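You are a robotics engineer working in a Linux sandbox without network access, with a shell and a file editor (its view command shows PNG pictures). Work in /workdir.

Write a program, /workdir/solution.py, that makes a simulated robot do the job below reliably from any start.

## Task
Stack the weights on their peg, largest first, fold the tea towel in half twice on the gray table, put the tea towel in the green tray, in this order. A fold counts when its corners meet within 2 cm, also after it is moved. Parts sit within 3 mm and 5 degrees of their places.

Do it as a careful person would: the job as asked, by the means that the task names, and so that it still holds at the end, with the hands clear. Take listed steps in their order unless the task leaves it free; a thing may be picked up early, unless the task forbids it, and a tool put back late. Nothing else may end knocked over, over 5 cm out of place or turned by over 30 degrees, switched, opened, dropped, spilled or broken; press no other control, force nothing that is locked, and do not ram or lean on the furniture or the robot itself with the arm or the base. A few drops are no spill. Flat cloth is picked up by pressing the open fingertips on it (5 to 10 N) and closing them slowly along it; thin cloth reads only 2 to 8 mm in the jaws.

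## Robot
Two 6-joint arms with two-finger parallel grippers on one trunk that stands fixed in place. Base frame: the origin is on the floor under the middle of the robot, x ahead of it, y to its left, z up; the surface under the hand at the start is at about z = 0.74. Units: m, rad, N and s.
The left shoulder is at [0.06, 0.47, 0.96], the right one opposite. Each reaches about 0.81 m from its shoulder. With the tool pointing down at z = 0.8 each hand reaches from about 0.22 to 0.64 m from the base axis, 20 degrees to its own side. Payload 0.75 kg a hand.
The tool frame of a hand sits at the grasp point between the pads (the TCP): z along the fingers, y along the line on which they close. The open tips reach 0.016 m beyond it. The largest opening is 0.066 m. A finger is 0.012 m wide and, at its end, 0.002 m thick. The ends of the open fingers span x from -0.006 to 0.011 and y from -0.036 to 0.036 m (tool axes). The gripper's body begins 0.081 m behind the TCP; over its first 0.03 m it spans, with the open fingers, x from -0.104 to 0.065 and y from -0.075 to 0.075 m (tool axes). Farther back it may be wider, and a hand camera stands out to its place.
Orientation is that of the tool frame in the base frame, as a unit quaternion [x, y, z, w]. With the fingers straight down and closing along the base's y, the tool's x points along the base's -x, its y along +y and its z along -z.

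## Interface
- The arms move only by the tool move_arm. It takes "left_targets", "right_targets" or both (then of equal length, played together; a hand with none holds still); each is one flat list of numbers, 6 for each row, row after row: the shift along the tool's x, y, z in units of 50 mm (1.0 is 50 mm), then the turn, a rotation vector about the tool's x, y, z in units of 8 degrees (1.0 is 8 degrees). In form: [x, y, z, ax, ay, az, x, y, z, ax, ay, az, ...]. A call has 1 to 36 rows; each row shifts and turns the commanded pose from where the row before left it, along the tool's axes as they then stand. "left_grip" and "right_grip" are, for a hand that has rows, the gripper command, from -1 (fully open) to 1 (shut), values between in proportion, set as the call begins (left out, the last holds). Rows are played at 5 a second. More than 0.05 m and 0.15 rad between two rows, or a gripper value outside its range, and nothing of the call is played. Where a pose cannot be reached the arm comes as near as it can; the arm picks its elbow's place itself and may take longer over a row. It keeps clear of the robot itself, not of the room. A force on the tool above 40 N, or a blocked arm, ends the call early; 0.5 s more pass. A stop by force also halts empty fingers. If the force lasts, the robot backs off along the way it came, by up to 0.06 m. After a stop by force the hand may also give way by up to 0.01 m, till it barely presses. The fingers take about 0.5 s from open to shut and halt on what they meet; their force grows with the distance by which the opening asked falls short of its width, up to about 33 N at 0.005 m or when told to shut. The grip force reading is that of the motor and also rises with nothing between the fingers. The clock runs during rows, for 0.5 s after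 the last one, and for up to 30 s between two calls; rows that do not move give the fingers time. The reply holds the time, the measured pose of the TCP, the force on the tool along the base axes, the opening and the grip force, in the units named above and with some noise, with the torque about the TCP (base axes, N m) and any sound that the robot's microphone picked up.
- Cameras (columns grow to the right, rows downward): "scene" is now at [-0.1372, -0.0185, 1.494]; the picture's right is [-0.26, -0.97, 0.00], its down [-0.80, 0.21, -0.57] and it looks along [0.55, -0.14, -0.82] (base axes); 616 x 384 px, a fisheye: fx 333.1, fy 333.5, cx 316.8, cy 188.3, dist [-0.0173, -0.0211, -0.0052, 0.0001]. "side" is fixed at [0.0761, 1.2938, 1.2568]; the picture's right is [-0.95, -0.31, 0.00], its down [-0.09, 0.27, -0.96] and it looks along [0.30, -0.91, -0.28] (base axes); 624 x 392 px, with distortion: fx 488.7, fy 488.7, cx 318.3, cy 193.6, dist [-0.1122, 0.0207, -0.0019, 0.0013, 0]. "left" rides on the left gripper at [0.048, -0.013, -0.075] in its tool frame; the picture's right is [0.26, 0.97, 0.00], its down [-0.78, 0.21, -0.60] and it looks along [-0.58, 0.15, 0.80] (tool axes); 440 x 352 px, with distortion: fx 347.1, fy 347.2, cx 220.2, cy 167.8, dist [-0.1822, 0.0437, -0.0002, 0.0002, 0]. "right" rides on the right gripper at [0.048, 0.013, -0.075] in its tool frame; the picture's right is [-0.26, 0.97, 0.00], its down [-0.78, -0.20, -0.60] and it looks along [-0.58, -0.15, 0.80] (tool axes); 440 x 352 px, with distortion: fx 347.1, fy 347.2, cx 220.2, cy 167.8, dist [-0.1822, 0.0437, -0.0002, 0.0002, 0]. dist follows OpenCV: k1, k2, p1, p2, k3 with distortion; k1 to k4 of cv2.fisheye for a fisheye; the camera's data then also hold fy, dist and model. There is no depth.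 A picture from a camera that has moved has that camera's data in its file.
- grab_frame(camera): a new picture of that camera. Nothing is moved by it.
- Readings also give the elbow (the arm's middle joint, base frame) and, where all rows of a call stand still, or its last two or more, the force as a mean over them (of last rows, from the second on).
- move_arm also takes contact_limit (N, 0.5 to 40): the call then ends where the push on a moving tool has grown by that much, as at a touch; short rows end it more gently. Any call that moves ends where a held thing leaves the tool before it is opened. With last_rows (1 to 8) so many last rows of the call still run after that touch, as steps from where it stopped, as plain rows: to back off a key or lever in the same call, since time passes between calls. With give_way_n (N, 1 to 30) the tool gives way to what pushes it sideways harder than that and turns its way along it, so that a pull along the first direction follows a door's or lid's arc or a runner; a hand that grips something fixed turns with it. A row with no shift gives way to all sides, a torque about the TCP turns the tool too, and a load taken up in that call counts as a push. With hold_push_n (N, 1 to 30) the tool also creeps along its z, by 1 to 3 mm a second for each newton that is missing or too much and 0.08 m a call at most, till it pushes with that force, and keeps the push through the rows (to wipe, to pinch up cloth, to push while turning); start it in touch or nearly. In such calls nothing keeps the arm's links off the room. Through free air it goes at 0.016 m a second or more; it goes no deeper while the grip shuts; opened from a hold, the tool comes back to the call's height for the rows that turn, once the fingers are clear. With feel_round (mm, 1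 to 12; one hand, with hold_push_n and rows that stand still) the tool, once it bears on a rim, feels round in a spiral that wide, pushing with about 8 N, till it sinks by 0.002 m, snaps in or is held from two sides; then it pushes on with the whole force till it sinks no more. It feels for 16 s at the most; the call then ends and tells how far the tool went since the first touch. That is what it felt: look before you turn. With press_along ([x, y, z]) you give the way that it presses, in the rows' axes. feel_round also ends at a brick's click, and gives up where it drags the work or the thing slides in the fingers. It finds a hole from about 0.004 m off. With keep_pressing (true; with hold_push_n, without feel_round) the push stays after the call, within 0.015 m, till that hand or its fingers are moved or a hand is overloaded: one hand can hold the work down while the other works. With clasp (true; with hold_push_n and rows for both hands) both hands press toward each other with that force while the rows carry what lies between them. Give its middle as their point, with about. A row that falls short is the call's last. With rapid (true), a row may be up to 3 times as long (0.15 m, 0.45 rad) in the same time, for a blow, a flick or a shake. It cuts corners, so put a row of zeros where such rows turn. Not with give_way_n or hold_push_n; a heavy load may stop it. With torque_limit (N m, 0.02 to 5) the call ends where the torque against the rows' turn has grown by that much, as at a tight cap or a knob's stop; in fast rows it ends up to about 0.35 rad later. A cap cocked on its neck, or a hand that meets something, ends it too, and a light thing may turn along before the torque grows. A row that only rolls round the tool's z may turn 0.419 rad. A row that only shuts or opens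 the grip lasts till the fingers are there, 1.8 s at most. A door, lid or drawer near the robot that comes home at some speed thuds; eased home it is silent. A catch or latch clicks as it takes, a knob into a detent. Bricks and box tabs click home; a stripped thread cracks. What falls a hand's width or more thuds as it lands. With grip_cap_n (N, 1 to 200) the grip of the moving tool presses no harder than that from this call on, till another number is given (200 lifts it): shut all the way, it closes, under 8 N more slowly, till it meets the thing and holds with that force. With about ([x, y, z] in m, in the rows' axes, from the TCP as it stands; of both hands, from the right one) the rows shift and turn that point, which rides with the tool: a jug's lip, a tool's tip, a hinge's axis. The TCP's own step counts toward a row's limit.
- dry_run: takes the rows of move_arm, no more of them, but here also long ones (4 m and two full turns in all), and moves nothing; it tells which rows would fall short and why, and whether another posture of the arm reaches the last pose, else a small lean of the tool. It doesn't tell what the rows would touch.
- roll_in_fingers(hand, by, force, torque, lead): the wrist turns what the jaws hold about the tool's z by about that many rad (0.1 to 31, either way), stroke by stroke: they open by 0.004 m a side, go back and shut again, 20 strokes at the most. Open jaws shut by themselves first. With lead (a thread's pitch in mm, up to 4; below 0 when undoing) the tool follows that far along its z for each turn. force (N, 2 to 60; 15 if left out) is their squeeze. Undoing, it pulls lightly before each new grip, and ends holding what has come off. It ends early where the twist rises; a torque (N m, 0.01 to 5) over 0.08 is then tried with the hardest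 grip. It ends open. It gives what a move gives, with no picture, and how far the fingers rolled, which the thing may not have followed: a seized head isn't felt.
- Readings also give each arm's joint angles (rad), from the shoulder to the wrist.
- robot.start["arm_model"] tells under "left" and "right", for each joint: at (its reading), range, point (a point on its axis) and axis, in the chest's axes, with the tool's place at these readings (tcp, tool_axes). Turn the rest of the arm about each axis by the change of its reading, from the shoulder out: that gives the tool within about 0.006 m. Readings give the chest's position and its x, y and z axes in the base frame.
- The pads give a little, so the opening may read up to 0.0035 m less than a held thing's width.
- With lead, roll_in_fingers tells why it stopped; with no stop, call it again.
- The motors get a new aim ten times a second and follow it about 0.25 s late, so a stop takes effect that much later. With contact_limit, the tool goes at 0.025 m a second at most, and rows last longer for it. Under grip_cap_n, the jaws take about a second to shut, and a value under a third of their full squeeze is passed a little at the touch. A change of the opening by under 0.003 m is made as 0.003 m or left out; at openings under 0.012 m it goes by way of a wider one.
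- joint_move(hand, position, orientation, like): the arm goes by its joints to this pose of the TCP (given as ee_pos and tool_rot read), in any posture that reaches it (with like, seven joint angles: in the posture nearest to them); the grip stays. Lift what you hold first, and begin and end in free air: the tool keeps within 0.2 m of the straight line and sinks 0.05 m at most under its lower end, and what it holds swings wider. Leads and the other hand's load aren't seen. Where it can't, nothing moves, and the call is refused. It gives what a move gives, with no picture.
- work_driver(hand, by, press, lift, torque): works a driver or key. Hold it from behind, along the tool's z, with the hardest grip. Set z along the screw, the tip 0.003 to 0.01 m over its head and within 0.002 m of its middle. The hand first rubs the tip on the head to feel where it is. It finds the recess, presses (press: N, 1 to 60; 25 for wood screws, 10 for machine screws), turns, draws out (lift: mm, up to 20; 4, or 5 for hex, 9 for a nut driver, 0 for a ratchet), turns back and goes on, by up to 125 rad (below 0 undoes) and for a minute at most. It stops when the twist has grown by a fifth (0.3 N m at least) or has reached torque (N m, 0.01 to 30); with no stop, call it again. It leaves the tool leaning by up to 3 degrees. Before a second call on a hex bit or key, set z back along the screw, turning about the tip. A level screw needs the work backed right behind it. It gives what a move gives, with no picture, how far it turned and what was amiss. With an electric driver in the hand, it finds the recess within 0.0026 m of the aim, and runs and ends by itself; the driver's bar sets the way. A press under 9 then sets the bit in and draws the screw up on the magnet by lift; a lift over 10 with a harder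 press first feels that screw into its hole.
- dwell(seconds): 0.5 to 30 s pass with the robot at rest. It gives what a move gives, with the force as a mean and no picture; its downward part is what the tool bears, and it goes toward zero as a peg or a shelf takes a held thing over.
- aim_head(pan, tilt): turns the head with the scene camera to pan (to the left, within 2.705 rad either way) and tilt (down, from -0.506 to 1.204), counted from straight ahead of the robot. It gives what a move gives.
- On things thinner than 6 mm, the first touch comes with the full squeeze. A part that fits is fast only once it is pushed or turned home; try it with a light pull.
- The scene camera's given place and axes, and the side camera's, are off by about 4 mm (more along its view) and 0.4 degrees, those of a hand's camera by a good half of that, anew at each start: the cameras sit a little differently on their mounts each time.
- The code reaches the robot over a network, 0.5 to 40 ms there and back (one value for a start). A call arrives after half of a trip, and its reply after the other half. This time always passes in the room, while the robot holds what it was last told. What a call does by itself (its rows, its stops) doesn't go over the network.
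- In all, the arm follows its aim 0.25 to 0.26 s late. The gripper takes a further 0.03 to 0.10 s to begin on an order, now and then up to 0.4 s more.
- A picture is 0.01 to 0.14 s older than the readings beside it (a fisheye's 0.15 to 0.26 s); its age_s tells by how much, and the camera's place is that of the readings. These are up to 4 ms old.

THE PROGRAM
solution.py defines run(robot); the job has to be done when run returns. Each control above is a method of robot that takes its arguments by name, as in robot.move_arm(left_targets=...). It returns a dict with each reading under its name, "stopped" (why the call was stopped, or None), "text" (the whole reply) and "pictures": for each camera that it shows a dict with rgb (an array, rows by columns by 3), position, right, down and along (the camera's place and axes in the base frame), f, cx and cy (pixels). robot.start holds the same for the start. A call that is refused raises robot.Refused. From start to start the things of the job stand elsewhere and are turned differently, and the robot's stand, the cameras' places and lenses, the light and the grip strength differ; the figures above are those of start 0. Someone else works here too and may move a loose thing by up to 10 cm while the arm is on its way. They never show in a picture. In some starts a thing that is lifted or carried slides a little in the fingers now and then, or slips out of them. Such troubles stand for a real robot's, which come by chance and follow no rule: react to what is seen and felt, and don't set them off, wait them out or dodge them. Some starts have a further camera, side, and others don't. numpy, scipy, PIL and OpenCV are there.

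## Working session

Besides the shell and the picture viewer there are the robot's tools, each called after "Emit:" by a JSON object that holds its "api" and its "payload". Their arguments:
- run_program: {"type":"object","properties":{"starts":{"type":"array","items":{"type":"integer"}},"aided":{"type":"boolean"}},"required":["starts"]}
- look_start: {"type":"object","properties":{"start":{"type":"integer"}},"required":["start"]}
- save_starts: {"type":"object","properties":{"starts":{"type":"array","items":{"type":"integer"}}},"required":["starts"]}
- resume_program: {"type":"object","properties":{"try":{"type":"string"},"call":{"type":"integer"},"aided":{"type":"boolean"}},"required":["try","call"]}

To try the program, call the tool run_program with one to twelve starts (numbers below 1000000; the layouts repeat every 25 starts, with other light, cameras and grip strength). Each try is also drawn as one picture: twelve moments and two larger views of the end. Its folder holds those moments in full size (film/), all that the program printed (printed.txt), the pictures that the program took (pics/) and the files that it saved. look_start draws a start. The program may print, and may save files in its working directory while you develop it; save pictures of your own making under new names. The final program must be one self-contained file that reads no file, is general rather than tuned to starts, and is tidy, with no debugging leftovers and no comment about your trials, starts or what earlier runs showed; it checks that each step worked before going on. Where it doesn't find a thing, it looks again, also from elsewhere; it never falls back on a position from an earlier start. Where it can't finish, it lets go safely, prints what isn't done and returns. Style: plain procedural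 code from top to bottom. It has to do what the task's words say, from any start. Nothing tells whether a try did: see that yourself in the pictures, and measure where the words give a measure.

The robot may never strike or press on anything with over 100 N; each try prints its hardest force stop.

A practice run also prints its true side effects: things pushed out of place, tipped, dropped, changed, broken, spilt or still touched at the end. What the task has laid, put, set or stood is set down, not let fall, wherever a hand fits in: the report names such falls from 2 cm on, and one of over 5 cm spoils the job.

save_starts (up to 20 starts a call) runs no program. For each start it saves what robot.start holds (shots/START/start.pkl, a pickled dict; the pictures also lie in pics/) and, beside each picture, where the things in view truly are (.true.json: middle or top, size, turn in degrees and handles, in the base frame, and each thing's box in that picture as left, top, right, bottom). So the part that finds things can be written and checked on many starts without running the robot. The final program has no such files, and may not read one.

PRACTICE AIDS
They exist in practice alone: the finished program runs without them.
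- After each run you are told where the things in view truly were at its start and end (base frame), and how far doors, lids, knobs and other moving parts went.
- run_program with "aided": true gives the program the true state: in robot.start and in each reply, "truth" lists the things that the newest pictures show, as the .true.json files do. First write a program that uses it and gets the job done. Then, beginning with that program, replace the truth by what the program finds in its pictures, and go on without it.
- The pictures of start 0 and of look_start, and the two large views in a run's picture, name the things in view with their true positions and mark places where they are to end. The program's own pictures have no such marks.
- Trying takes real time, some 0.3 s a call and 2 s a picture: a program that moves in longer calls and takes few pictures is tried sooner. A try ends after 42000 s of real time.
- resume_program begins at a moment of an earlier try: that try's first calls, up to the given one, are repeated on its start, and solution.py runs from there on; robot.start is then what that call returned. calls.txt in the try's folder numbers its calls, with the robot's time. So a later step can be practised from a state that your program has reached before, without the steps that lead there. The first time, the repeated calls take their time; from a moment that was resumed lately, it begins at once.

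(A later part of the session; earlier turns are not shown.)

View /workdir/view/long292.png

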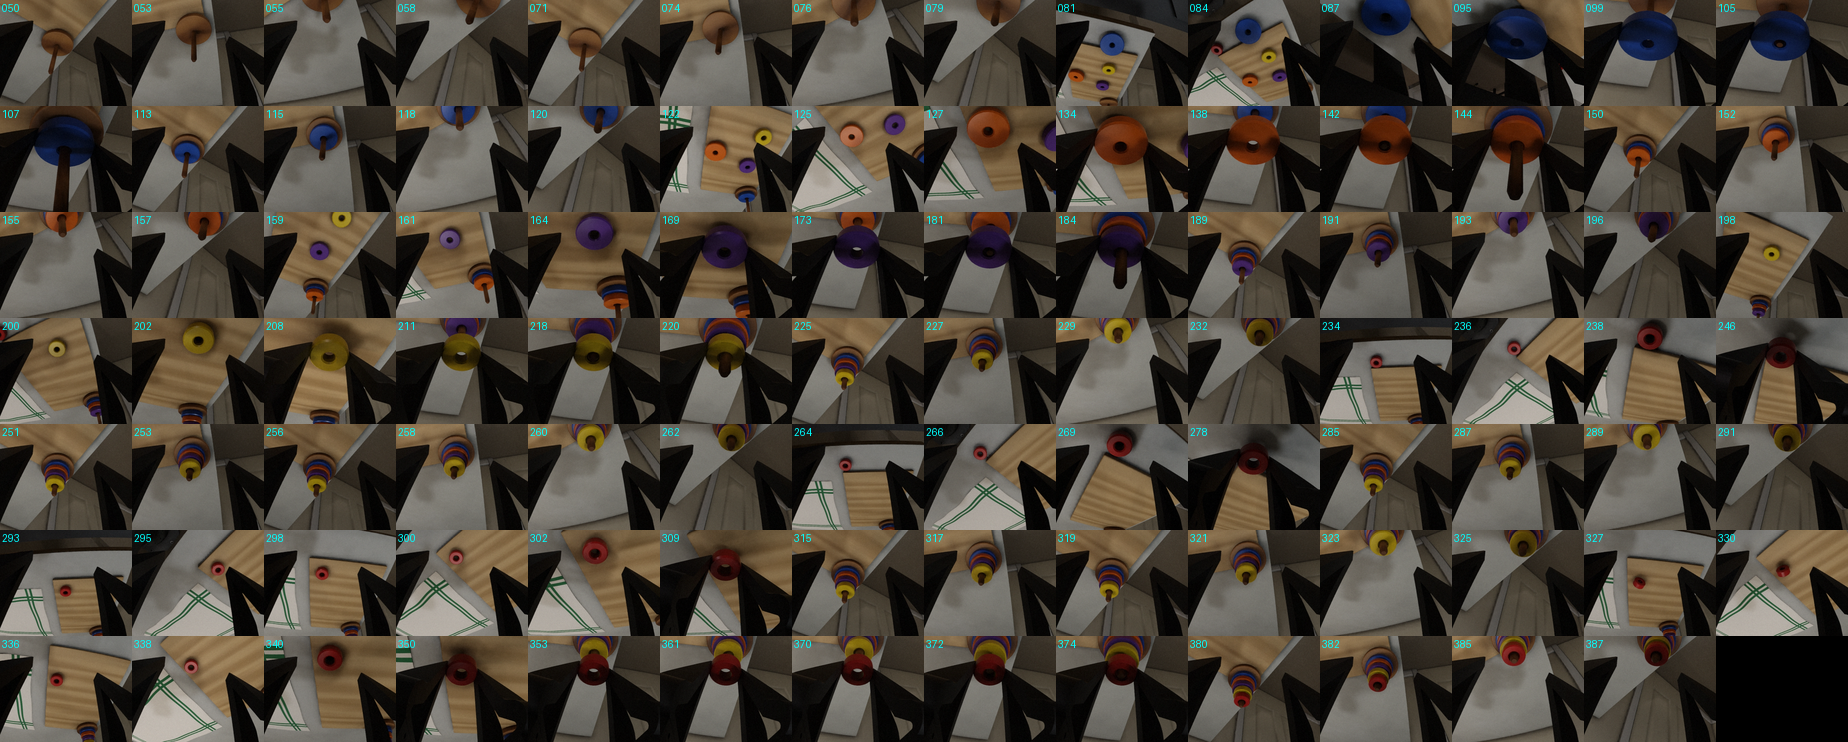

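View /workdir/view/long302.png

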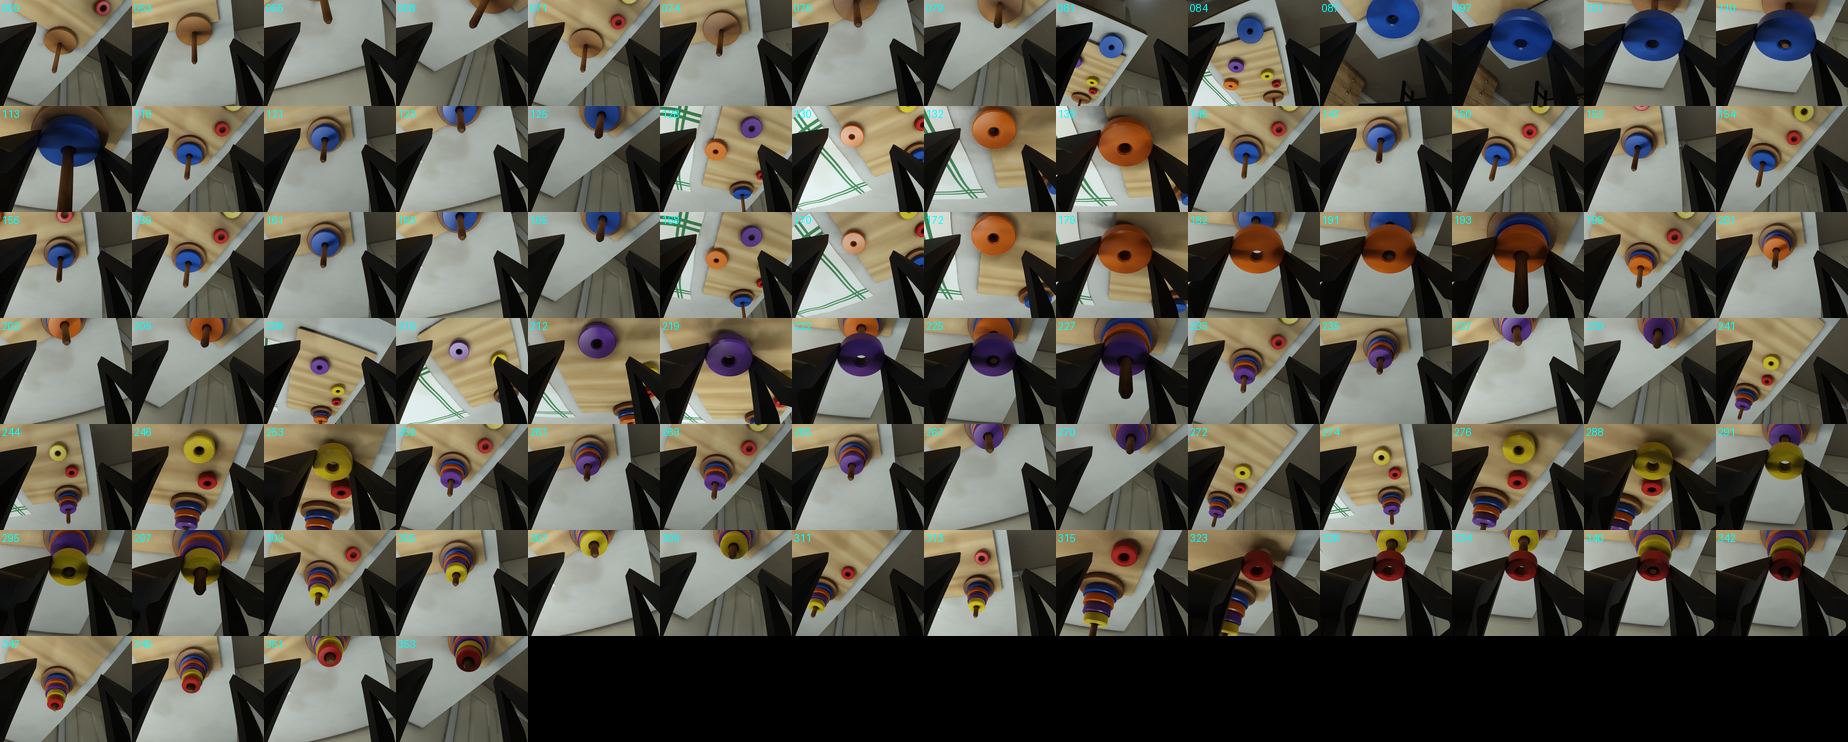

